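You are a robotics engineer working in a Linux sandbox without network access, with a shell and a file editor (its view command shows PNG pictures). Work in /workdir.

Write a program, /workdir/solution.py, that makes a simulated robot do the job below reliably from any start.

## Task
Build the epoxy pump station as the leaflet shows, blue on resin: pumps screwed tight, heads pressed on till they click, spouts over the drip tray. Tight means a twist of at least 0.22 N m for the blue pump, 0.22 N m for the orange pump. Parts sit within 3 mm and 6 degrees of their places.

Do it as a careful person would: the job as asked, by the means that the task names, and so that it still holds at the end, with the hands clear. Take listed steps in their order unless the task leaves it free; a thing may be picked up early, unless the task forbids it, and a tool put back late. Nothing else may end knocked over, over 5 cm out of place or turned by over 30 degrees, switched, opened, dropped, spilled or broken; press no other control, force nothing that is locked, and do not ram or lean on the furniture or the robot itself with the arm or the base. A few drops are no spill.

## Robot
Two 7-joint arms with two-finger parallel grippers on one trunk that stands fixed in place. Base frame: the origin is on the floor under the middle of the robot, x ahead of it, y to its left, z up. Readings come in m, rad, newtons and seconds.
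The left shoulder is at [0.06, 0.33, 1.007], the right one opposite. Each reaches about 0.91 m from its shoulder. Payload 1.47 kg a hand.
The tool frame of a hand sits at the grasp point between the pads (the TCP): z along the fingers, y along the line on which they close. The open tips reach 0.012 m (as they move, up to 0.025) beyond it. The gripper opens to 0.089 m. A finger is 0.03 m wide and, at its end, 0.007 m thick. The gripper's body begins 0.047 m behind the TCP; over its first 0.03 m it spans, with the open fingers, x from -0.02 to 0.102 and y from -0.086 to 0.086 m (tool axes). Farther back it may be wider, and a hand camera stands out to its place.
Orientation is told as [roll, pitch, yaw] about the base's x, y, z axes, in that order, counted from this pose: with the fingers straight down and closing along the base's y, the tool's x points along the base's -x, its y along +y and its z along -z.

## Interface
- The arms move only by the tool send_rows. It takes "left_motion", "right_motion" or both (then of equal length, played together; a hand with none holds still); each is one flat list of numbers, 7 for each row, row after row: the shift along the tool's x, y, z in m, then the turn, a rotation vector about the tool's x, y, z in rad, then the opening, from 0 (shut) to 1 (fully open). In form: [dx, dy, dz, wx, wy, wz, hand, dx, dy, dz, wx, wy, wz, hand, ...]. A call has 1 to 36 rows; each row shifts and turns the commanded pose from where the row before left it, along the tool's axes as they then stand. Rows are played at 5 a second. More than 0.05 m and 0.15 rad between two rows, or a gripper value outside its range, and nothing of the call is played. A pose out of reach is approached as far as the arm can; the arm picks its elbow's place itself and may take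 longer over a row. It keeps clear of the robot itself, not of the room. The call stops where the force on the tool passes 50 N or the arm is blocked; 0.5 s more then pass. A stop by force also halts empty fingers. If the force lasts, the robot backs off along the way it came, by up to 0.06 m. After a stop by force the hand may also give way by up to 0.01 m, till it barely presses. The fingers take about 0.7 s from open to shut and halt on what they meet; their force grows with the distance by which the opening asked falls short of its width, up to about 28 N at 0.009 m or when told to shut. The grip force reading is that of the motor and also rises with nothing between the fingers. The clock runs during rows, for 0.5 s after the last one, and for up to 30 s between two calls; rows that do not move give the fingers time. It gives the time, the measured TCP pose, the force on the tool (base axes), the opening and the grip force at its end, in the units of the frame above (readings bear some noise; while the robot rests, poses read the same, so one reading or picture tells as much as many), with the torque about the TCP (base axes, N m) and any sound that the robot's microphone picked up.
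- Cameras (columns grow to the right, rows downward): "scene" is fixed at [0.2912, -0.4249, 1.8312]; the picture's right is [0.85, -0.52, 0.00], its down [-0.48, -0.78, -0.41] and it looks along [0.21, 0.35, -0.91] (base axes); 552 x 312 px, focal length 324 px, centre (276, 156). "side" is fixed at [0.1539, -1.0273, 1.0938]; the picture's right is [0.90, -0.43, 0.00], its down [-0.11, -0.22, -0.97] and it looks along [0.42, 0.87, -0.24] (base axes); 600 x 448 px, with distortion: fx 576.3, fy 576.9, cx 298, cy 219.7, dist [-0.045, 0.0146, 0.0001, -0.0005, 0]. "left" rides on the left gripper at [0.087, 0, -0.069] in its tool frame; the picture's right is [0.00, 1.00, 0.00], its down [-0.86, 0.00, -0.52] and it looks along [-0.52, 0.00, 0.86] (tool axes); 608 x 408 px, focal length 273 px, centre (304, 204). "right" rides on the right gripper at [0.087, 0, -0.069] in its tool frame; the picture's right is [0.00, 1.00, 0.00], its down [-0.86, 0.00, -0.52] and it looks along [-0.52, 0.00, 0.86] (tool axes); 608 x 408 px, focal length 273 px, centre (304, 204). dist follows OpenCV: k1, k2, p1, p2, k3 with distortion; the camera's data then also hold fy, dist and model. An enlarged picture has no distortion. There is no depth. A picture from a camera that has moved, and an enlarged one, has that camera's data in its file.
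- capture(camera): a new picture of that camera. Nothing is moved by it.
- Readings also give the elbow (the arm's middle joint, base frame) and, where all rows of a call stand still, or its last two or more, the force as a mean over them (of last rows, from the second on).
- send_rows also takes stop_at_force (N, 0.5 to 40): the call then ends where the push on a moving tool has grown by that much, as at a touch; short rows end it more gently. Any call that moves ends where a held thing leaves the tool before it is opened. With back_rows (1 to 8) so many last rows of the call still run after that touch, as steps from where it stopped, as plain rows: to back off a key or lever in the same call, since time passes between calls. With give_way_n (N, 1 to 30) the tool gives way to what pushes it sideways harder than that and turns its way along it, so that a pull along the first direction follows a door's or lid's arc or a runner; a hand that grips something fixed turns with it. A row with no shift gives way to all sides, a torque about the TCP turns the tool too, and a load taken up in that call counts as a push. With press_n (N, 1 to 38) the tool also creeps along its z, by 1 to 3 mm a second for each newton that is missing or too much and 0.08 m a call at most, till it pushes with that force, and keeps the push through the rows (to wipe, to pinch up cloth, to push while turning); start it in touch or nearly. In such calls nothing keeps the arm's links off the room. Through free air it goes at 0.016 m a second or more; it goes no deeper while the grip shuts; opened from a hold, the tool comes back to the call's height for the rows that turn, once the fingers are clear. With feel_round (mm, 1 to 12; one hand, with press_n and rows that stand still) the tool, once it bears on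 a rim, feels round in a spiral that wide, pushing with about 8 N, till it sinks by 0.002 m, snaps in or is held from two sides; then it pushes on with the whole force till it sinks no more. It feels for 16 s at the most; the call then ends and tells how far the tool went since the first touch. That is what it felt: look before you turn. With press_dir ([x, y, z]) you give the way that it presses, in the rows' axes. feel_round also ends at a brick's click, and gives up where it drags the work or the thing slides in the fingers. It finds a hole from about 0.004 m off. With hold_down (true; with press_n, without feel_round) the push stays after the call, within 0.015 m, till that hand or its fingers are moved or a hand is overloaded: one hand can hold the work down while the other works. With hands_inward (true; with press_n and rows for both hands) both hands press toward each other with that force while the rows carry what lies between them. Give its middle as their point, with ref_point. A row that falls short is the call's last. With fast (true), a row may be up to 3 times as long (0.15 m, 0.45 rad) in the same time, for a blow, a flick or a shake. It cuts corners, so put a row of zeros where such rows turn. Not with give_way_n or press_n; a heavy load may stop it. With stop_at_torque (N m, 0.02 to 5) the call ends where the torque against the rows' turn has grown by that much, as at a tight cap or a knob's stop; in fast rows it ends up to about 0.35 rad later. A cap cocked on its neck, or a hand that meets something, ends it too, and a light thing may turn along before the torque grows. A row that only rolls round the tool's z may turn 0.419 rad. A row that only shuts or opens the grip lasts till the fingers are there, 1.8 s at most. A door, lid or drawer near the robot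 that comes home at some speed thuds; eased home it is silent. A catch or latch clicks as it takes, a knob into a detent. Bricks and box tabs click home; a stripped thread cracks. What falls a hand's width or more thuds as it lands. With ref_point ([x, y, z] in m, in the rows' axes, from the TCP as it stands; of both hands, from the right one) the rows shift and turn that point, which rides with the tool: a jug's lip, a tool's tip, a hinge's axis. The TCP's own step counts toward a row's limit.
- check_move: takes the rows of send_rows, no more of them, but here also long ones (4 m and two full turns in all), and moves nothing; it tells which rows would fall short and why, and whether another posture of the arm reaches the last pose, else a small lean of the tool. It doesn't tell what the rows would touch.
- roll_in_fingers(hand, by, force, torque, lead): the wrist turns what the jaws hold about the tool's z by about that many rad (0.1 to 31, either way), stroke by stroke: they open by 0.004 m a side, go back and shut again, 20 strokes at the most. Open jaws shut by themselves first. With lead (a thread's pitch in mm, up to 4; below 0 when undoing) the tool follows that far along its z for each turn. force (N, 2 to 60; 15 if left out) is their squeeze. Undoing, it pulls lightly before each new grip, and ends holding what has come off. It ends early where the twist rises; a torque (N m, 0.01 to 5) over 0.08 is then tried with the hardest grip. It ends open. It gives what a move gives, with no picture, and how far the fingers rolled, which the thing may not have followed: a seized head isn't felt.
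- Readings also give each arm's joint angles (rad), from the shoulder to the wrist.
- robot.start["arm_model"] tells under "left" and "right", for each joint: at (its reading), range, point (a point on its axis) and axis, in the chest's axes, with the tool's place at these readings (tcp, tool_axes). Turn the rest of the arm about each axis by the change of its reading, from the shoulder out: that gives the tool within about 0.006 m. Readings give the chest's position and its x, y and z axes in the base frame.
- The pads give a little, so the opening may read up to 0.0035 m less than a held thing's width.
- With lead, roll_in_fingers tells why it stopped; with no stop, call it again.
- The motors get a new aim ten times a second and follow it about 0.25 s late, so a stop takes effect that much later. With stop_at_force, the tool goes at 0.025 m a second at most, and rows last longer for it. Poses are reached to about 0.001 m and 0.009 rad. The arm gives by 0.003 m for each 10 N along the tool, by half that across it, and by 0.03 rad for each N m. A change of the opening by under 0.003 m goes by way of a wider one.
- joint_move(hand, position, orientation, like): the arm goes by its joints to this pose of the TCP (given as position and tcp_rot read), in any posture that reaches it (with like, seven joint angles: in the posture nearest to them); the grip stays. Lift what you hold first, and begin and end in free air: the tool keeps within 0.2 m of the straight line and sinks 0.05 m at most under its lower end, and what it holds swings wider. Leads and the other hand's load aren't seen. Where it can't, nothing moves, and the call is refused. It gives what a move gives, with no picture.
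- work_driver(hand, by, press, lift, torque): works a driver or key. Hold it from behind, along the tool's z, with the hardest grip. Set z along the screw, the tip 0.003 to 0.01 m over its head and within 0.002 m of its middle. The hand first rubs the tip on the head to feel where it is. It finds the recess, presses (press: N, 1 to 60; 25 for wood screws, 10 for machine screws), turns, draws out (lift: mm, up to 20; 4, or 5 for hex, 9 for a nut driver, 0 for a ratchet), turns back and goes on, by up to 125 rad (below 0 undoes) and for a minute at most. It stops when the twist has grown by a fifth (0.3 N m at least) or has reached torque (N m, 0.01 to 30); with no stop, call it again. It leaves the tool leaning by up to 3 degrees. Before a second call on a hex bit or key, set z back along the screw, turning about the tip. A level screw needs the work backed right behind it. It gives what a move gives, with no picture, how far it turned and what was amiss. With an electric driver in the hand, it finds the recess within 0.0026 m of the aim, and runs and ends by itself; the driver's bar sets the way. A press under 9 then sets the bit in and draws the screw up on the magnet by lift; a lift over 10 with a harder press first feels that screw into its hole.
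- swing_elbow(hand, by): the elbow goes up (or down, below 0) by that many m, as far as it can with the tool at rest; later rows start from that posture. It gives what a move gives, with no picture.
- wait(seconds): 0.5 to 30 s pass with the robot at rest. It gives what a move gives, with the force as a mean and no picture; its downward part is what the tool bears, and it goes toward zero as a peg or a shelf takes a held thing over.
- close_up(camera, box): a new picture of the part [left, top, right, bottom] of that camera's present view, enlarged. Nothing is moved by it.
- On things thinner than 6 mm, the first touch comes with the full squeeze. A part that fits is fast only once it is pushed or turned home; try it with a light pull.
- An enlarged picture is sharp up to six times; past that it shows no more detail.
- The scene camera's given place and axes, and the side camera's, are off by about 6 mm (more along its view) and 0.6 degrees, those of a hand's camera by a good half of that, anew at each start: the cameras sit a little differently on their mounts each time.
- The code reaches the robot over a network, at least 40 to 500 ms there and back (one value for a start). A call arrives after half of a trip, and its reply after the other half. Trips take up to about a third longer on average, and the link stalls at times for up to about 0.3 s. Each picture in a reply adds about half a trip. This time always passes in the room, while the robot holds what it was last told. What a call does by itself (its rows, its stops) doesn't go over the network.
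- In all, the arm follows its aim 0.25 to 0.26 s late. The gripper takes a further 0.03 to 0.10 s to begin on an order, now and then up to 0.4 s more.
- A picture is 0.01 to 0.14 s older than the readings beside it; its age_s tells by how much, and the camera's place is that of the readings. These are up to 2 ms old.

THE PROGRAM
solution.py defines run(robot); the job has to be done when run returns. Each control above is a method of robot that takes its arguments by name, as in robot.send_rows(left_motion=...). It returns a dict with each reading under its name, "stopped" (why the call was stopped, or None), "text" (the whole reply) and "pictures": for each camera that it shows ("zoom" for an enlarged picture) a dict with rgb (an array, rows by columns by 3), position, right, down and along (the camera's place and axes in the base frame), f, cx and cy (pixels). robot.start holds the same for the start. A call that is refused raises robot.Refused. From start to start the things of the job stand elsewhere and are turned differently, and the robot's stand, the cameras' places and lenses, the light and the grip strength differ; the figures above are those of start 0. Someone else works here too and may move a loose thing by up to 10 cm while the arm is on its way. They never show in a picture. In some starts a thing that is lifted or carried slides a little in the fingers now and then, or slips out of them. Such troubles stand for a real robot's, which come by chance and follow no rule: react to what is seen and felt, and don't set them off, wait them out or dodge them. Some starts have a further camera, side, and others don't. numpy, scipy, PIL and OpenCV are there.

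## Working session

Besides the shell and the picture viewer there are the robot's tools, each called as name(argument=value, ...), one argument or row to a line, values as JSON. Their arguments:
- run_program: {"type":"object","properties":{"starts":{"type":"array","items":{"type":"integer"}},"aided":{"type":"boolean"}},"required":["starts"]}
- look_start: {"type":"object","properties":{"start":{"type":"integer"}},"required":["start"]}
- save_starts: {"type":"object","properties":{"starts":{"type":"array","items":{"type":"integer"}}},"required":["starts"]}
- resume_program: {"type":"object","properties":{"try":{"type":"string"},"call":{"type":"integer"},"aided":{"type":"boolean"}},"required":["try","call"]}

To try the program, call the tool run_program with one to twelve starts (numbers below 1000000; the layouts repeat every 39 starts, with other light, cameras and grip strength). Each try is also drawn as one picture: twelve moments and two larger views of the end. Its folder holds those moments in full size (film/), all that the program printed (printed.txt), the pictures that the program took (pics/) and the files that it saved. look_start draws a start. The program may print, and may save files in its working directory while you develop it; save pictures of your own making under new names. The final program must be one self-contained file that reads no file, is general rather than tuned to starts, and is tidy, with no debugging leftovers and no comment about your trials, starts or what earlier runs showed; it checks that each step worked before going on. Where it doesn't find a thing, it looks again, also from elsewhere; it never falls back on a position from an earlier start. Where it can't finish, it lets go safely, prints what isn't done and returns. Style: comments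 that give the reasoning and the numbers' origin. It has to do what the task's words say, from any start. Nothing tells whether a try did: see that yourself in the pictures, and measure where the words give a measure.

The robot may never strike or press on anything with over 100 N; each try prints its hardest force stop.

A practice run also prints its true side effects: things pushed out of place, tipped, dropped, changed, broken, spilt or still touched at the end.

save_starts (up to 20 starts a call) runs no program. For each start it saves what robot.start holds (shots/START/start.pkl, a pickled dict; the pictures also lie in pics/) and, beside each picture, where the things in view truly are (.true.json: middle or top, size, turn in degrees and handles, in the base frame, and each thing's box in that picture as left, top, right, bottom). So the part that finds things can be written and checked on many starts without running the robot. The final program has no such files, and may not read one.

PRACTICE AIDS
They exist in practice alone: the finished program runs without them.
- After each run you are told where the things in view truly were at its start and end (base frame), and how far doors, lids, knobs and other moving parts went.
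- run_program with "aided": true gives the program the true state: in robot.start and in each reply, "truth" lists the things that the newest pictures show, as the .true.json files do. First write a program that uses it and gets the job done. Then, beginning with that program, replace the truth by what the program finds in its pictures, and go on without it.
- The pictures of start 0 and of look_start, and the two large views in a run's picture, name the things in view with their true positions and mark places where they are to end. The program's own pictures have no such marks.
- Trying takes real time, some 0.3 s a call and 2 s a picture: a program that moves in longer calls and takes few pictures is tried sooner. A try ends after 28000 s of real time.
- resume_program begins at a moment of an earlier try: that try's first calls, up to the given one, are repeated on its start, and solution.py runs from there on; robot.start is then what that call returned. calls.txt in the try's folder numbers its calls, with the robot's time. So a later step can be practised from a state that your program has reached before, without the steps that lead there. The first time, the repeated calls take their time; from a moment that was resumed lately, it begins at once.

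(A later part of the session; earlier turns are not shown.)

```bash
cd /workdir && wc -l src/*.py && cat src/a_base.py src/b_shapes.py src/c_arm.py
```

```text
    85 src/a_base.py
   164 src/b_shapes.py
   161 src/c_arm.py
   170 src/d_vision.py
   169 src/e_search.py
   208 src/f_plan.py
   311 src/g_cell.py
   194 src/h_hands.py
   265 src/i_job.py
   127 src/x_debug.py
    24 src/y_fast.py
  1878 total
import functools
import itertools
from dataclasses import dataclass, replace

import cv2
import numpy as np
from scipy import ndimage
from scipy.spatial import ConvexHull, cKDTree
from scipy.spatial.transform import Rotation

# ---------------------------------------------------------------------------
# Poses.  Lengths are in m and angles in rad; a pose is a 4 x 4 matrix.
# ---------------------------------------------------------------------------

BENCH = 0.740  # height of the bench top
UP = np.array([0.0, 0.0, 1.0])
FINGERS_DOWN = np.diag([-1.0, 1.0, -1.0])  # the tool's axes at roll = pitch = yaw = 0


class Trouble(Exception):
    """A step went otherwise than planned."""


class Missing(Trouble):
    """A part is not where it was taken to be."""

    def __init__(self, part, what):
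        super().__init__(f"the {part} {what}")
        self.part = part


def wrap(angle):
    return (angle + np.pi) % (2 * np.pi) - np.pi


def unit(vectors):
    return vectors / np.maximum(np.linalg.norm(vectors, axis=-1, keepdims=True), 1e-12)


def frame(position=(0, 0, 0), turn=(0, 0, 0)):
    """The pose at a position, turned by a rotation vector."""
    pose = np.eye(4)
    pose[:3, :3] = cv2.Rodrigues(np.array(turn, float))[0]
    pose[:3, 3] = position
    return pose


def shifted(pose, by):
    moved = pose.copy()
    moved[..., :3, 3] += by
    return moved


def apply(pose, points):
    return np.asarray(points) @ np.swapaxes(pose[..., :3, :3], -1, -2) + pose[..., None, :3, 3]


def turn_of(pose):
    return Rotation.from_matrix(pose[:3, :3]).as_rotvec()


def yaw_of(pose):
    return np.arctan2(pose[1, 0], pose[0, 0])


def tilt_of(pose):
    return np.arccos(np.clip(pose[2, 2], -1, 1))


def camera_frame(picture):
    pose = frame(picture["position"])
    pose[:3, :3] = np.c_[picture["right"], picture["down"], picture["along"]]
    return pose


def tool_pose(position, heading, lean=0.0, roll=0.0):
    """Heading is the way the camera's side of the hand faces; a lean above 0 points the fingers that way."""
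    pose = frame(position)
    pose[:3, :3] = Rotation.from_euler("xyz", [roll, lean, heading - np.pi]).as_matrix() @ FINGERS_DOWN
    return pose


def tool_angles(pose):
    roll, lean, yaw = Rotation.from_matrix(pose[:3, :3] @ FINGERS_DOWN).as_euler("xyz")
    return np.array([yaw + np.pi, lean, roll])


# ---------------------------------------------------------------------------
# Shapes.  Every thing is a list of convex, one-coloured pieces, with the origin under the
# middle of its foot.  The sizes were measured in enlarged pictures.
# ---------------------------------------------------------------------------

class Piece:
    def __init__(self, corners, colour):
        self.corners, self.colour = np.array(corners, float), colour
        self.planes = np.unique(ConvexHull(self.corners).equations.round(7), axis=0)

    def entry(self, origins, directions):
        """How far each ray runs until it enters the piece; infinite where it misses."""
        rate = directions @ self.planes[:, :3].T
        distance = -(origins @ self.planes[:, :3].T + self.planes[:, 3]) / np.where(rate == 0, 1e-12, rate)
        enter = np.where(rate < 0, distance, 0).max(-1)
        return np.where(enter < np.where(rate < 0, np.inf, distance).min(-1), enter, np.inf)


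def box(xs, ys, zs, colour, pose=np.eye(4)):
    return Piece(apply(pose, list(itertools.product(xs, ys, zs))), colour)


def lathe(profile, colour, pose=np.eye(4), core=(0, 0)):
    """A (radius, height) profile turned about z; with a core, about the corners of that rectangle."""
    angles = (np.arange(24) + 0.5) * np.pi / 12
    ring = np.c_[np.cos(angles), np.sin(angles)]
    corners = [np.c_[radius * ring + np.sign(ring) * core, np.full(24, height)] for radius, height in profile]
    return Piece(apply(pose, np.vstack(corners)), colour)


def rod(radius, bottom, top, colour, pose=np.eye(4), core=(0, 0)):
    return lathe([(radius, bottom), (radius, top)], colour, pose, core)


def quarter_turns(pose=np.eye(4)):
    return [pose @ frame(turn=UP * k * np.pi / 2) for k in range(4)]


def cast(origins, directions, solids):
    """The distance to and the first piece met by each ray; solids are (pose, pieces) pairs."""
    nearest = np.full(len(directions), np.inf)
    met = np.full(len(directions), None, object)
    for pose, pieces in solids:
        local = (origins - pose[:3, 3]) @ pose[:3, :3], directions @ pose[:3, :3]
        for piece in pieces:
            distance = piece.entry(*local)
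            met[distance < nearest] = piece
            nearest = np.minimum(nearest, distance)
    return nearest, met


PLATE_TOP = 0.009
POCKETS = {"blue": (-0.05, 0.035), "orange": (0.05, 0.035)}  # on the stand, whose -y side takes the drip tray
TRAY_SEAT = (0.0, -0.04)
BOTTLE_TOP, HEAD_TOP = 0.1225, 0.0233
SPOUT = frame((0, 0, 0.0173), (np.pi / 2, 0, 0))  # along the head's -y


def stand_shape():
    pieces = [box((-0.105, 0.105), (-0.08, 0.08), (0, PLATE_TOP), "dark")]
    wall = [(0.0268, PLATE_TOP), (0.0314, PLATE_TOP), (0.0314, 0.042), (0.0304, 0.043), (0.0274, 0.043), (0.0268, 0.039)]
    for colour, middle in POCKETS.items():
        for side in quarter_turns(frame((*middle, 0))):
            pieces.append(Piece(apply(side, [(x, s * x, z) for x, z in wall for s in (-1, 1)]), colour))
    return pieces


def tray_shape():
    """Bare steel mirrors anything, but the rim always shows as a thin bright line."""
    return [rod(0.005, 0, 0.0149, None, core=(0.075, 0.02)), rod(0.004, 0.0149, 0.0154, "line", core=(0.0748, 0.0196))]


def bottle_shape(colour):
    body = lathe([(0.0027, 0), (0.0047, 0.002), (0.0047, 0.1014), (0.0017, 0.1054)], "white", core=(0.0213, 0.0213))
    bands = [box((0.02, 0.0262), (-0.0211, 0.0211), (0.0771, 0.0918), colour, side) for side in quarter_turns()]
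    return [body, rod(0.0135, 0.105, BOTTLE_TOP, "rim"), rod(0.0095, BOTTLE_TOP, BOTTLE_TOP + 1e-4, "dark"), *bands]


def tube_shape():
    return [rod(0.004, 0, 0.1, "white"), lathe([(0.004, 0.099), (0.0088, 0.104), (0.0088, 0.11)], "white"),
            rod(0.013, 0.1102, 0.1133, "dark"), rod(0.006, 0.1133, 0.1264, "white")]


def pump_shape(colour):
    return [rod(0.0185, 0, 0.0205, colour), rod(0.0107, 0.0205, 0.05, colour), rod(0.0036, 0.05, 0.061, "white")]


def head_shape(colour):
    body = lathe([(0.0131, 0), (0.0139, 0.0211), (0.0132, 0.0226), (0.0117, HEAD_TOP)], colour)
    nozzle = lathe([(0.0023, -0.0023), (0.0033, 0), (0.0033, 0.0096), (0.0017, 0.011)], colour,
                   SPOUT @ frame(UP * 0.058, (1.0, 0, 0)))
    return [body, rod(0.0033, 0.01, 0.058, colour, SPOUT), nozzle]


def big_tray_shape():
    """The two grey trays on which the parts are laid out."""
    rims = [box((-0.095, 0.095), (s * 0.141, s * 0.145), (0, 0.013), "dark") for s in (-1, 1)]
    rims += [box((s * 0.091, s * 0.095), (-0.145, 0.145), (0, 0.013), "dark") for s in (-1, 1)]
    return [box((-0.095, 0.095), (-0.145, 0.145), (0, 0.004), "dark"), *rims]


LEAFLET_SLANT = 0.577  # how far it leans back for each m of height


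def leaflet_shape():
    """A wedge, with the origin in the middle of its front edge."""
    side = [(0, 0), (0.265 * LEAFLET_SLANT, 0.265), (0.2, 0)]
    return [Piece([(x, y, z) for x, z in side for y in (-0.22, 0.22)], None)]


FULL_GAP = 0.089


def tip_reach(gap):
    """How far the tips reach beyond the TCP: the fingers swing on links 0.055 m long."""
    return np.sqrt(0.055**2 - (0.0355 - (FULL_GAP - gap) / 2) ** 2) - 0.030


@functools.lru_cache
def hand_shape(gap):
    """The gripper, its camera and the wrist, in the tool's frame."""
    pad, tip = gap / 2, tip_reach(gap)
    knuckle = np.interp(gap, (0, 0.03, 0.06, FULL_GAP), (0.054, 0.066, 0.078, 0.087))
    finger = [(pad, tip), (pad + 0.007, tip), (pad + 0.014, tip - 0.011), (pad + 0.014, tip - 0.042), (pad, tip - 0.042)]
    link = [(pad, tip - 0.042), (pad + 0.018, tip - 0.040), (knuckle, tip - 0.072), (knuckle, tip - 0.09),
            (0.03, -0.11), (0.005, -0.075), (pad, tip - 0.062)]
    pieces = [Piece([(x, s * y, z) for y, z in outline for x in (-0.015, 0.015)], "dark")
              for outline in (finger, link) for s in (-1, 1)]
    body = [(x * sx, 0.05 * sy, z) for x, z in ((0.022, -0.062), (0.037, -0.11), (0.037, -0.15))
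            for sx in (-1, 1) for sy in (-1, 1)]
    return pieces + [Piece(body, "dark"), rod(0.045, -0.29, -0.15, None),
                     box((-0.058, 0), (-0.018, 0.018), (-0.12, -0.08), None),
                     box((0.078, 0.11), (-0.018, 0.018), (-0.10, -0.066), None),
                     box((0.03, 0.10), (-0.018, 0.018), (-0.13, -0.095), None)]


@dataclass(eq=False)
class Part:
    kind: str
    colour: str
    pieces: list
    pose: np.ndarray = None  # where it was last known to be

    def __str__(self):
        return f"{self.colour} {self.kind}".strip()

    @property
    def corners(self):
        return np.vstack([piece.corners for piece in self.pieces])

    @property
    def placed(self):
        return apply(self.pose, self.corners)

    @property
    def middle(self):
        return (self.placed.min(0) + self.placed.max(0)) / 2

    @property
    def fallen(self):
        """By how many quarter turns it is off upright."""
        return round(tilt_of(self.pose) / (np.pi / 2))


# ---------------------------------------------------------------------------
# The arms
# ---------------------------------------------------------------------------

# Link lengths from robot.start["arm_model"]: shoulder to elbow, elbow to wrist, and the wrist's
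# place behind the TCP and off the tool's axis.
UPPER_ARM, FOREARM, WRIST_BACK, WRIST_OFFSET = 0.2977, 0.3512, 0.247, 0.076


class Arm:
    def __init__(self, robot, side):
        self.robot, self.side = robot, side
        self.sign = 1 if side == "left" else -1
        self.shoulder = np.array([0.06, 0.33 * self.sign, 1.007])
        self.reply = robot.start
        self.opening = min(self.gap, FULL_GAP)
        self.mount = np.zeros(6)  # how far the camera truly sits from its given place
        self.lens = robot.start["pictures"][side]
        self.camera = np.linalg.inv(self.pose) @ camera_frame(self.lens)  # its given place in the tool's frame
        self.white = None  # the bench's colour in this camera
        self.held, self.hold, self.held_gap = None, None, 0  # the part in the fingers, and its pose in the tool's frame
        self.snaps = 0  # how many the microphone has picked up

    def reading(self, name):
        return np.array(self.reply[f"{self.side}_{name}"])

    @property
    def pose(self):
        roll, lean, yaw = self.reading("tcp_rot")
        return tool_pose(self.reading("position"), yaw + np.pi, lean, roll)

    @property
    def gap(self):
        return float(self.reading("finger_gap"))

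    def bearing(self, point):
        return np.arctan2(point[1] - self.shoulder[1], point[0] - self.shoulder[0])

    def slack(self, poses):
        """How far (m) tool poses lie inside what the arm reaches with its elbow up; below 0 is outside."""
        axis = poses[..., :3, 2]
        flange = poses[..., :3, 3] - WRIST_BACK * axis - self.shoulder
        forearm = flange
        for _ in range(3):  # the wrist lies off the tool's axis on the side from which the forearm comes
            outward = unit(forearm - np.sum(forearm * axis, -1, keepdims=True) * axis)
            wrist = flange - WRIST_OFFSET * outward
            span = np.linalg.norm(wrist, axis=-1, keepdims=True)
            along = unit(wrist)
            cosine = np.clip((UPPER_ARM**2 + span**2 - FOREARM**2) / (2 * UPPER_ARM * span), -1, 1)
            elbow = UPPER_ARM * (cosine * along + np.sqrt(1 - cosine**2) * unit(UP - along[..., 2:] * along))
            forearm = unit(wrist - elbow)
        roll = np.arccos(np.clip(np.sum(outward * poses[..., :3, 0], -1), -1, 1))
        bend = np.arccos(np.clip(np.sum(forearm * axis, -1), -1, 1))
        return np.min([
            UPPER_ARM + FOREARM - 0.008 - span[..., 0],  # never quite stretched
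            np.hypot(wrist[..., 0], wrist[..., 1]) - 0.10,  # nor the wrist right over the shoulder
            0.2 * (2.8 - roll),  # the last joint ends at 3.05
            0.2 * (bend - 0.3),  # a straight wrist is singular
            0.2 * (2.3 - bend),  # a folded one brings the hand to the forearm
            0.2 * (np.sum(outward * unit(flange * [1, 1, 0]), -1) + 0.1),  # nor the wrist flipped over
        ], axis=0)

    def line(self, start, goal, step, turn=0.11):
        """Poses from start (left out) to goal; the heading never passes the last joint's end stop."""
        ends = []
        for pose in (start, goal):
            angles = tool_angles(pose)
            bearing = self.bearing(pose[:3, 3] - WRIST_BACK * pose[:3, 2])
            angles[0] = bearing + wrap(angles[0] - bearing)
            ends.append(np.r_[pose[:3, 3], angles])
        change = ends[1] - ends[0]
        count = int(max(np.linalg.norm(change[:3]) / step, np.abs(change[3:]).sum() / turn)) + 1
        return [tool_pose(at[:3], *at[3:]) for at in np.linspace(*ends, count + 1)[1:]]

    def note(self, reply):
        self.reply = reply
        self.snaps += "heard: snap" in reply["text"]
        if self.held:
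            self.held.pose = self.pose @ self.hold
            if self.gap < self.held_gap - 0.006:
                part, self.held = self.held, None
                raise Missing(part, "left the fingers")

    def play(self, poses, still=0, **options):
        """Go through the poses, a row each, then stand for some rows.  Returns why it stopped, or None."""
        rows, last = [], self.pose
        for pose in poses:
            step = np.linalg.inv(last) @ pose
            rows.append([*step[:3, 3], *turn_of(step)])
            last = pose
        rows += [[0.0] * 6] * still
        for first in range(0, len(rows), 36):
            numbers = [float(n) for row in rows[first:first + 36] for n in (*row, self.opening / FULL_GAP)]
            self.note(self.robot.send_rows(**{f"{self.side}_motion": numbers}, **options))
            if self.reply["stopped"]:
                break
        return self.reply["stopped"]

    def move(self, goal, step=0.02):
        """A straight move through free air."""
        stopped = self.play(self.line(self.pose, goal, step), still=1)
        if stopped:
            raise Trouble(f"the {self.side} arm was stopped: {stopped}")

    def settle(self, goal):
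        """Every move ends some 0.5 mm off by chance; only a larger error is worth another."""
        for _ in range(3):
            error = np.linalg.inv(self.pose) @ goal
            if np.linalg.norm(error[:3, 3]) < 0.0012 and np.linalg.norm(turn_of(error)) < 0.012:
                break
            self.move(goal, 0.01)

    def feel_down(self, goal, force=4.0, gently=0.008):
        """Go down to the goal until something bears that force, the last stretch at 10 mm/s.  True at a touch."""
        depth = max(self.pose[2, 3] - goal[2, 3], 0.001)
        heights = np.r_[np.arange(0, min(gently, depth), 0.002), np.arange(gently, depth, 0.005)][::-1]
        return bool(self.play([shifted(goal, UP * height) for height in heights], stop_at_force=force))

    def push_down(self, poses, force, still=0, **options):
        """Play the poses while the tool creeps down as needed to press with that force."""
        return self.play(poses, still, press_n=force, press_dir=(-self.pose[2, :3]).tolist(), **options)

    def set_fingers(self, gap):
        self.opening = gap
        self.play([], still=1)

    def camera_pose(self, camera, heading, lean):
        """The tool pose that puts the camera at a point."""
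        pose = tool_pose(camera, heading, lean)
        return shifted(pose, -pose[:3, :3] @ self.camera[:3, 3])

    def pixels(self, poses, points):
        """Where points lie in the picture with the tool at these poses."""
        local = apply(np.linalg.inv(poses @ self.camera), points)
        return (self.lens["cx"], self.lens["cy"]) + self.lens["f"] * local[..., :2] / np.maximum(local[..., 2:], 0.01)

    def picture(self, points):
        """With points, enlarged to just hold them."""
        if points is not None:
            size, pixels = np.array(self.lens["rgb"].shape[1::-1]), self.pixels(self.pose, points)
            half = size / 2 * np.clip(((np.ptp(pixels, axis=0) + 50) / size).max(), 1 / 4, 1)
            middle = np.clip((pixels.min(0) + pixels.max(0)) / 2, half, size - half)
            if half[0] < 0.45 * size[0]:
                area = [int(n) for n in np.r_[middle - half, middle + half]]
                return self.robot.close_up(camera=self.side, box=area)["pictures"]["zoom"]
        return self.robot.capture(camera=self.side)["pictures"][self.side]

    def look(self, points=None):
        """A picture is older than the place given with it, so it counts only once the arm has come to rest."""
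        for _ in range(3):
            picture = self.picture(points)
            if np.linalg.norm((self.pose @ self.camera)[:3, 3] - picture["position"]) < 0.0004:
                break
            self.note(self.robot.wait(seconds=0.5))
        return View(picture, self)

    def rest_pose(self):
        """High at the arm's own side, out of the other's way."""
        return tool_pose([0.33, 0.56 * self.sign, 1.12], 0.7 * self.sign)
```

```bash
cd /workdir && cat src/i_job.py
```

```text
# ---------------------------------------------------------------------------
# The job, in the leaflet's order
# ---------------------------------------------------------------------------

TIGHT = 0.35  # N m: five times the reading's noise of 0.025 above the 0.22 asked for
CATCH = 0.005  # a head slides down its stem to this far above its seat, where it takes 10 N to click it on
PRESS, GIVE = 20, 0.012  # twice that force, and more than the arm and the pads give way under it
ANGLE = np.pi / 32  # a stroke on a pump's collar is planned in such steps


def about(pose, axis, angle):
    """The pose swung clockwise, seen from above, round an upright line."""
    return frame(axis, -UP * angle) @ shifted(pose, -axis)


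class Job(Hands):
    def off_seat(self, part):
        """How far the part is from its seat: sideways and upward in m, and turned in rad."""
        seat = self.seat(part)
        turn = tilt_of(part.pose)
        if HANDLING[part.kind].symmetry < 24:
            turn = min(np.linalg.norm(turn_of(np.linalg.inv(pose) @ part.pose)) for pose in likenesses(part, seat))
        return np.linalg.norm(part.pose[:2, 3] - seat[:2, 3]), part.pose[2, 3] - seat[2, 3], turn

    def seated(self, part, above=0.0):
        """Within the 3 mm and 6 degrees asked for, less what the measuring may be off."""
        aside, up, turn = self.off_seat(part)
        return aside < 0.0027 and -0.003 < up < above + 0.0025 and turn < 0.08

    def insert(self, arm):
        """Bring the held part over its seat, line the two up by sight, and lower it until it bears."""
        part, below, snaps = arm.held, self.beneath(arm.held), arm.snaps
        bears = THREAD if part.kind == "pump" else self.carry.grip.drop
        entry = HANDLING[part.kind].entry + THREAD * (part.kind == "pump")
        turn = np.linalg.inv(self.seat(part)) @ self.arrival(arm, self.seat(part))

        def tool(height):
            return shifted(self.seat(part) @ turn @ np.linalg.inv(arm.hold), UP * height)

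        def left():
            return arm.pose[2, 3] - tool(bears)[2, 3]

        self.travel(arm, tool(entry + 0.03))
        for _ in range(3):
            for height in (entry + 0.012, entry + 0.004):
                top = below.placed[below.placed[:, 2] > below.placed[:, 2].max() - 0.045]
                view = arm.look(np.vstack([top, part.placed]))
                self.check_hold(arm, view)
                self.confirm(below, [view], FLAT if below is self.stand else MOUNTED)
                arm.settle(tool(height))
            for feel in (False, True, True):
                if feel:  # the play is under 1 mm in places, which is less than the arm's scatter
                    arm.push_down([], 10, still=2, feel_round=4)
                if left() > 0:
                    arm.feel_down(tool(bears - 0.003), 8, 0.012)
                if part.kind == "head" and left() < CATCH + 0.004 and arm.snaps == snaps:
                    arm.feel_down(tool(-GIVE), PRESS, 0.03)
                # The tray's seat is too shallow to be felt; where it lies is seen afterwards.
                if left() < 0.003 or arm.snaps > snaps or part.kind == "tray":
                    return
            arm.move(tool(entry + 0.02), 0.01)
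        raise Trouble(f"the {part} does not go in")

    def put(self, part):
        """Carry the part to its seat and see where it ends up."""
        arm = self.fetch(part, self.seat(part))
        self.insert(arm)
        self.let_go(arm, part)
        part.pose = shifted(self.seat(part), UP * THREAD * (part.kind == "pump"))
        self.review(part)

    def review(self, part):
        self.confirm(part, [self.busy.look(part.placed)], JUST_PUT)

    def head_plan(self, head):
        plan, = self.plans(head, [self.seat(head)], self.terrain(head))
        if not np.isfinite(plan.cost):
            raise Trouble(f"no hand gets at the {head}")
        return plan

    def aim(self, head):
        """A head swivels freely on its stem, so the spout can be brought over the tray afterwards."""
        if abs(wrap(yaw_of(head.pose) - yaw_of(self.seat(head)))) > 0.04:
            plan = self.head_plan(head)
            if not self.reach(plan):
                raise Missing(head, "has moved")
            arm, seat = plan.arm, self.seat(head)
            off = wrap(yaw_of(head.pose) - yaw_of(seat))
            arm.set_fingers(0)
            arm.play([about(arm.pose, seat[:3, 3], angle) for angle in np.linspace(0, off, int(abs(off) / 0.06) + 2)[1:]], still=1)
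            self.let_go(arm, head)
            head.pose = about(head.pose, seat[:3, 3], off)

    def press(self, head):
        """Press on the middle of the head with the shut fingertips.  That takes it past its catch and sets it level."""
        plan = self.head_plan(head)
        arm, tool = plan.arm, plan.start @ plan.grasp
        tips = apply(tool, np.vstack([finger.corners for finger in hand_shape(0)[:2]]))
        lowest = tips[tips[:, 2] < tips[:, 2].min() + 0.001].mean(0)
        touch = shifted(tool, self.seat(head)[:3, 3] + UP * HEAD_TOP - lowest)
        self.use(arm)
        self.travel(arm, shifted(touch, UP * 0.02))
        arm.set_fingers(0)
        arm.feel_down(shifted(touch, -UP * GIVE), PRESS, 0.02)
        arm.move(shifted(touch, UP * 0.015), 0.01)
        arm.set_fingers(plan.grip.opening)
        head.pose = frame(self.seat(head)[:3, 3], UP * yaw_of(head.pose))

    def stroke_plan(self, pump):
        """The grasp from which the longest and easiest clockwise stroke is open, and that stroke's angle."""
        grip = HANDLING["pump"].grips[0]
        poses, costs = grasps(grip, tuple(pump.pieces))
        starts = np.array([frame(self.seat(pump)[:3, 3], -UP * ANGLE * k) for k in range(64)])
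        choices = []
        for arm in self.arms:
            ratings = rate(arm, starts[None] @ poses[:, None], (grip.opening, grip.width), self.terrain(pump), 0.02)
            ahead = np.array([np.roll(ratings, -k, 1) for k in range(33)])  # half a turn at most
            free = np.cumprod(np.isfinite(ahead), 0)
            steps = free.sum(0) - 1
            # Each new grip costs as much as 40 steps in a fair posture.
            totals = costs[:, None] + (np.where(free, ahead, 0).sum(0) + 40) / np.maximum(steps, 1e-6) + (arm is not self.busy) / 2
            k, first = np.unravel_index(np.argmin(totals), totals.shape)
            start = frame(pump.pose[:3, 3], -UP * ANGLE * first)
            choices.append((Plan(totals[k, first], pump, arm, grip, poses[k], start), ANGLE * steps[k, first]))
        plan, stroke = min(choices, key=lambda choice: choice[0].cost)
        if stroke < 0.3:
            raise Trouble(f"no hand has room to turn the {pump}")
        return plan, stroke

    def screw(self, pump):
        """Turn the pump down its thread, stroke by stroke and pressing lightly, until it is tight."""
        plan, stroke = self.stroke_plan(pump)
        arm, heading = plan.arm, tool_angles(plan.start @ plan.grasp)[0]

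        def turned():
            return (heading - tool_angles(arm.pose)[0] + 0.5) % (2 * np.pi) - 0.5

        if not self.reach(plan):
            raise Missing(pump, "has moved")
        for _ in range(int(32 / stroke) + 4):  # the thread is 20 rad long, and it takes up to a turn to catch
            axis = pump.pose[:3, 3]
            self.shut(arm, pump)
            arm.held = None  # it can't fall from here
            # The stop comes 0.25 s late, so the last 2 mm are turned slowly.
            step = 0.06 if self.off_seat(pump)[1] < 0.0025 else 0.13
            poses = [about(arm.pose, axis, angle) for angle in np.arange(stroke, 0, -step)[::-1]]
            if arm.push_down(poses, 4, stop_at_torque=0.15) and self.tighten(arm, axis, stroke - turned()):
                self.let_go(arm, pump)
                return
            pump.pose = shifted(pump.pose, -UP * min(0.003 * turned() / (2 * np.pi), max(self.off_seat(pump)[1], 0)))
            arm.set_fingers(plan.grip.opening)
            arm.play([about(arm.pose, axis, -angle) for angle in np.arange(turned(), 0, -0.13)[::-1]], still=1)
            pose, shown = fit(pump, [arm.look(pump.placed)], self.others(pump), loose(0.001, 0.001, 0.001, 0, 0, 0))
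            if shown > CONVINCING["pump"]:
                pump.pose = pose
            arm.settle(shifted(plan.start, pump.pose[:3, 3] - plan.start[:3, 3]) @ plan.grasp)
        self.let_go(arm, pump)
        raise Trouble(f"the {pump} does not get tight")

    def tighten(self, arm, axis, room):
        """Small steps, each with a reading at rest.  True once the twist has been reached.

        The pump keeps the highest twist that it was given.  The reading dips whenever the pads slide over a
        facet of the collar, until they catch the next edge; a facet takes 0.4 rad.
        """
        highest = 0
        for step in range(min(int(room / 0.04), 25)):
            arm.play([about(arm.pose, axis, 0.04)], still=2)
            twist = arm.reading("wrist_torque") + np.cross(arm.pose[:3, 3] - axis, arm.reading("wrist_force"))
            highest = max(highest, twist[2])
            if highest > TIGHT:
                return True
            if step > 3 and highest < 0.1:
                break
        return False

    def mount(self, part):
        for _ in range(5):
            if part.pose is None or part in self.lost:
                raise Trouble(f"the {part} was not found")
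            aside, up, _ = self.off_seat(part)
            if part.kind == "head" and aside < 0.004 and -0.005 < up < 2 * CATCH:
                self.aim(part)
                self.press(part)
                self.review(part)
                if self.seated(part):
                    return
            elif part.kind == "pump" and self.seated(part, THREAD):
                self.screw(part)
                part.pose = self.seat(part)
                self.review(part)
                if self.seated(part):
                    return
                raise Trouble(f"the {part} has jammed above its seat")
            elif self.seated(part):
                return
            else:
                self.put(part)
        raise Trouble(f"the {part} does not stay in its place")

    def put_back(self):
        """Whatever is still in a hand goes back to where it came from."""
        if self.busy and self.busy.held:
            self.set_down(self.busy, self.carry.start)

    def attempt(self, part):
        """Mount the part.  After any trouble, look again and start the step anew.  True if it is done."""
        unsure = not self.calibrated
        for _ in range(8):
            try:
                self.put_back()
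                for lost in [] if unsure else self.lost[::-1]:
                    self.search(lost)
                if unsure:
                    self.take_stock()
                    unsure = False
                self.mount(part)
                self.mounted.append(part)
                return True
            except Missing as trouble:
                print(f"Looking again: {trouble}.")
                missing = self.stand if trouble.part in self.mounted else trouble.part
                self.lost += [missing] * (missing not in self.lost)
            except Trouble as trouble:
                print(f"Taking stock again: {trouble}.")
                unsure = True
            if self.carry:
                self.shunned.append((self.carry.arm.side, self.carry.start @ self.carry.grasp))
        return False

    def steps(self):
        return [self.tray, *self.bottles.values(), *self.tubes.values(), *self.pumps.values(), *self.heads.values()]

    def inspect(self):
        """Look at the finished station from several sides.  Returns the parts that aren't in their places."""
        views = self.close_views(self.arm_for(self.stand.middle), self.with_riders().placed, 1.14)
        wrong = []
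        for part in (self.stand, *(part for part in self.mounted if part.kind != "tube")):  # the tubes are hidden
            pose, shown = fit(part, views, self.others(part), FLAT if part is self.stand else JUST_PUT)
            self.place(part, pose)
            if part is not self.stand and (shown < 0.7 * CONVINCING[part.kind] or not self.seated(part)):
                wrong.append(part)
        return wrong

    def build(self):
        for _ in range(3):
            if not all(self.attempt(part) for part in self.steps() if part not in self.mounted):
                break
            wrong = self.inspect()
            self.mounted = [part for part in self.mounted if part not in wrong]
            if not wrong or any(part.kind not in ("tray", "head") for part in wrong):  # the others are built in
                break
        try:
            self.put_back()
            self.park(self.busy)
        except Trouble as trouble:
            print(f"While clearing the hands: {trouble}.")
        undone = [str(part) for part in self.steps() if part not in self.mounted]
        print(f"Not done: {', '.join(undone)}." if undone else "The pump station is built.")


def run(robot):
    Job(robot).build()
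```

```bash
cd /workdir && cat src/h_hands.py
```

```text
# ---------------------------------------------------------------------------
# Taking a part and bringing it somewhere
# ---------------------------------------------------------------------------

DETOUR = 3.0  # the cost of one more carry, which is one more chance to lose a part


@dataclass
class Plan:
    cost: float
    part: Part = None
    arm: Arm = None
    grip: Grip = None
    grasp: np.ndarray = None  # the tool's pose in the part's frame
    start: np.ndarray = None  # the likeness of the part's pose to which the grasp applies
    goal: np.ndarray = None

    def __lt__(self, other):
        return self.cost < other.cost


class Hands(Bench):
    def __init__(self, robot):
        super().__init__(robot)
        self.carry = None  # the plan last begun
        self.shunned = []  # tool poses with which a carry went wrong

    def puttings(self, arm, part, grip, goal, poses, terrain):
        """For each grasp and way of arrival, the cost of putting the part on the goal."""
        ends, costs = arrivals(part, goal)
        rise = 0.03
        if not replace(part, pose=goal).fallen:
            ends, rise = shifted(ends, UP * grip.drop), rise + HANDLING[part.kind].entry - grip.drop
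        return costs + rate(arm, ends[None] @ poses[:, None], (grip.release, grip.width), terrain, rise)

    def plans(self, part, goals, terrain):
        """For each goal, the best way to bring the part there in one grasp."""
        grips = HANDLING[part.kind].grips
        starts, takings = likenesses(part, part.pose), []
        for arm, grip in itertools.product(self.arms, grips[1:] if part.fallen else grips[:1]):
            poses, costs = grasps(grip, tuple(part.pieces))
            tools = starts[None] @ poses[:, None]
            costs = costs[:, None] + rate(arm, tools, (grip.opening, grip.width), terrain, 0.07)
            for side, tool in self.shunned:
                costs += 2 * (side == arm.side) * (np.abs(tools - tool)[..., :3, :] < (0.1, 0.1, 0.1, 0.02)).all((-1, -2))
            usable = np.isfinite(costs.min(1))
            if usable.any():
                takings.append((arm, grip, poses[usable], costs[usable].min(1), starts[costs[usable].argmin(1)]))
        for goal in goals:
            best = Plan(np.inf)
            for arm, grip, poses, costs, chosen in takings:
                totals = costs + self.puttings(arm, part, grip, goal, poses, terrain).min(1)
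                k = np.argmin(totals)
                best = min(best, Plan(totals[k], part, arm, grip, poses[k], chosen[k], goal))
            yield best

    def free_spots(self, part, fallen, count, shun=()):
        """Poses for setting the part down for a moment; first those that are near, roomy and in both arms' reach."""
        terrain, spots = self.terrain(part), []
        for rest in rests(part, fallen):
            rest = shifted(rest, -replace(part, pose=rest).middle * [1, 1, 0])
            radius = np.linalg.norm(apply(rest, part.corners)[:, :2], axis=1).max() + 0.012
            level = terrain.around(radius) - cv2.erode(terrain.heights, disc(radius)) < 0.001
            cells = np.argwhere(level & (terrain.heights < BENCH + 0.006) & (cv2.erode(self.floor, disc(0.02)) > 0))
            places = np.c_[MAP_CORNER + CELL * cells, terrain.heights[tuple(cells.T)] - BENCH]
            costs = np.max([np.linalg.norm((places - arm.shoulder)[:, :2], axis=1) for arm in self.arms], axis=0)
            costs += 2 * terrain.around(radius + 0.04)[tuple(cells.T)] + np.linalg.norm((places - part.middle)[:, :2], axis=1) / 2
            for place in shun:
                costs[np.linalg.norm((places - place)[:, :2], axis=1) < radius + 0.12] = np.inf
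            for rank in range(count):
                if np.isfinite(costs).any():
                    place = places[np.argmin(costs)]
                    costs[np.linalg.norm(places - place, axis=1) < 0.07] = np.inf
                    span = 2 * np.pi / (1 if fallen else HANDLING[part.kind].symmetry)
                    spots += [(rank, frame(place, UP * yaw) @ rest) for yaw in np.arange(0, span, np.pi / 4)]
        return [pose for _, pose in sorted(spots, key=lambda entry: entry[0])]

    def plan(self, part, goals):
        """The next carry: the part to one of the goals, or to where it can be taken better, or a neighbour aside."""
        terrain = self.terrain(part)
        best = min(self.plans(part, goals, terrain), default=Plan(np.inf))
        fair = 2 * DETOUR + 8 * bool(part.fallen)  # standing a part up always takes a leaning hand
        if best.cost < fair:
            return best
        for other in self.others(part, self.stand, *self.mounted, *self.tubes.values()):
            if min(np.linalg.norm(other.middle[:2] - place[:2, 3]) for place in (part.pose, *goals[:1])) < 0.17:
                freed = min(self.plans(part, goals, self.terrain(part, other)), default=Plan(np.inf))
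                if freed.cost + DETOUR < best.cost:
                    spots = self.free_spots(other, other.fallen, 6, [part.middle, self.stand.middle])
                    aside = min(self.plans(other, spots, self.terrain(other)), default=Plan(np.inf))
                    best = min(best, replace(aside, cost=aside.cost / 2 + DETOUR + freed.cost))
        spots = self.free_spots(part, part.fallen, 8) if part.fallen or part.kind != "tube" else []
        for tried, plan in enumerate(self.plans(part, spots, terrain)):
            if best.cost < fair + tried / 4:
                break
            if plan.cost + DETOUR < best.cost:
                onward = min(self.plans(replace(part, pose=plan.goal), goals[:24], terrain), default=Plan(np.inf))
                best = min(best, replace(plan, cost=plan.cost + DETOUR + onward.cost))
        if not np.isfinite(best.cost):
            raise Trouble(f"no hand can bring the {part} to its place")
        return best

    def reach(self, plan):
        """Bring the fingers round the part, measuring it anew on the way.  False if it has moved meanwhile."""
        arm, part, grip, self.carry = plan.arm, plan.part, plan.grip, plan
        self.use(arm)
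        arm.set_fingers(grip.opening)
        part.pose, tool, views = plan.start, plan.start @ plan.grasp, []
        over = part.placed[:, 2].max() + 0.008 - apply(tool, hand_shape(grip.opening)[0].corners)[:, 2].min()
        self.travel(arm, shifted(tool, UP * max(0.07, over + 0.025)))
        for _ in range(2):
            views.append(arm.look(part.placed))
            self.confirm(part, views, STANDING if tilt_of(plan.start) < 0.03 else any_way(part, plan.start), 0.008)
            if np.linalg.norm(part.pose[:3, 3] - plan.start[:3, 3]) > 0.008:
                return False
            # The tool shifts and turns along with the part, but keeps its tilt.
            change, pads = part.pose @ np.linalg.inv(plan.start), apply(tool, [UP * tip_reach(grip.width)])
            grasp = frame(apply(change, pads)[0], UP * yaw_of(change)) @ shifted(tool, -pads[0])
            arm.settle(shifted(grasp, UP * over))
        if arm.feel_down(grasp, gently=0) and arm.pose[2, 3] > grasp[2, 3] + 0.003:
            arm.move(shifted(grasp, UP * (over + 0.02)))
            raise Missing(part, "or something beside it is in the way of the fingers")
        arm.settle(grasp)
        return True

    def shut(self, arm, part):
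        grip = self.carry.grip
        arm.set_fingers(0)
        if abs(arm.gap - grip.width) > 0.003:
            self.let_go(arm, part)
            raise Missing(part, "was not gripped as planned")
        arm.held, arm.held_gap, arm.hold = part, arm.gap, np.linalg.inv(arm.pose) @ part.pose
        arm.hold[1, 3] -= apply(arm.hold @ grip.axis, [UP * (grip.tips[0] + 0.01)])[0, 1]  # the fingers centre it

    def check_hold(self, arm, view=None):
        """Measure the part in the fingers.  It can slide along the pads, swing between them and, if round, roll."""
        part, closing = arm.held, arm.pose[:3, 1]
        views, others = [view or arm.look(part.placed)], self.others(part)
        lever = part.pose[:3, 3] - apply(arm.pose, [UP * (tip_reach(arm.gap) - 0.008)])[0]
        freedom = np.c_[loose(0.002, 0.0006, 0.002, 0.004, 0, 0.004, axes=arm.pose),
                        loose(0, 0, 0, 0, 0, 0.05 * (part.kind == "head"), axes=part.pose),
                        0.04 * np.r_[np.cross(closing, lever), closing]]
        pose, shown = fit(part, views, others, freedom, 0.004)
        for x, z in ((0.004, 0.004), (-0.004, -0.004), (0, 0.009), (0, 0.015)):
            # The tray mirrors its own rim, and is too shallow to slide far without dropping.
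            if shown < 0.55 and (part.kind != "tray" or z < 0.005):
                guess = shifted(part.pose, arm.pose[:3, :3] @ (x, 0, z))
                other, more = fit(part, views, others, 2 * freedom, 0.006, guess)
                if more > shown + 0.15:
                    pose, shown = other, more
        if shown > 0.3:
            part.pose, arm.hold = pose, np.linalg.inv(arm.pose) @ pose

    def let_go(self, arm, part):
        """Open the fingers, draw them back along themselves, and rise clear of the part."""
        arm.held = None
        arm.set_fingers(self.carry.grip.release)
        back = arm.pose @ frame(-UP * 0.02)
        tips = apply(back, hand_shape(self.carry.grip.release)[0].corners)[:, 2].min()
        above = shifted(back, UP * max(part.placed[:, 2].max() + 0.025 - tips, 0.005))
        arm.play(arm.line(arm.pose, back, 0.01) + arm.line(back, above, 0.015), still=1)

    def arrival(self, arm, goal):
        """The best pose in which to put the held part on the goal."""
        part = arm.held
        costs, = self.puttings(arm, part, self.carry.grip, goal, np.linalg.inv(arm.hold)[None], self.terrain(part))
        if not np.isfinite(costs.min()):
            raise Trouble(f"the {part} can't be brought there as it is held")
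        return arrivals(part, goal)[0][np.argmin(costs)]

    def set_down(self, arm, pose):
        part = arm.held
        self.travel(arm, shifted(pose @ np.linalg.inv(arm.hold), UP * (HANDLING[part.kind].lift + 0.005)))
        self.check_hold(arm)
        arm.feel_down(shifted(pose @ np.linalg.inv(arm.hold), -UP * 0.003), 3, 0.012)
        self.let_go(arm, part)

    def fetch(self, part, goal):
        """Get the part into a hand that can bring it to the goal.  A fallen part is first stood up on the bench."""
        for _ in range(8):
            plan = self.plan(part, self.free_spots(part, part.fallen - 1, 8) if part.fallen and part.kind != "tube" else [goal])
            if self.reach(plan):
                arm = plan.arm
                plan.start = plan.part.pose
                self.shut(arm, plan.part)
                arm.move(shifted(arm.pose, UP * HANDLING[plan.part.kind].lift), 0.01)
                self.check_hold(arm)
                if plan.goal is goal:
                    return arm
                self.set_down(arm, self.arrival(arm, plan.goal))
                plan.part.pose = plan.goal
        raise Trouble(f"the {part} did not get into a suitable grasp")
```

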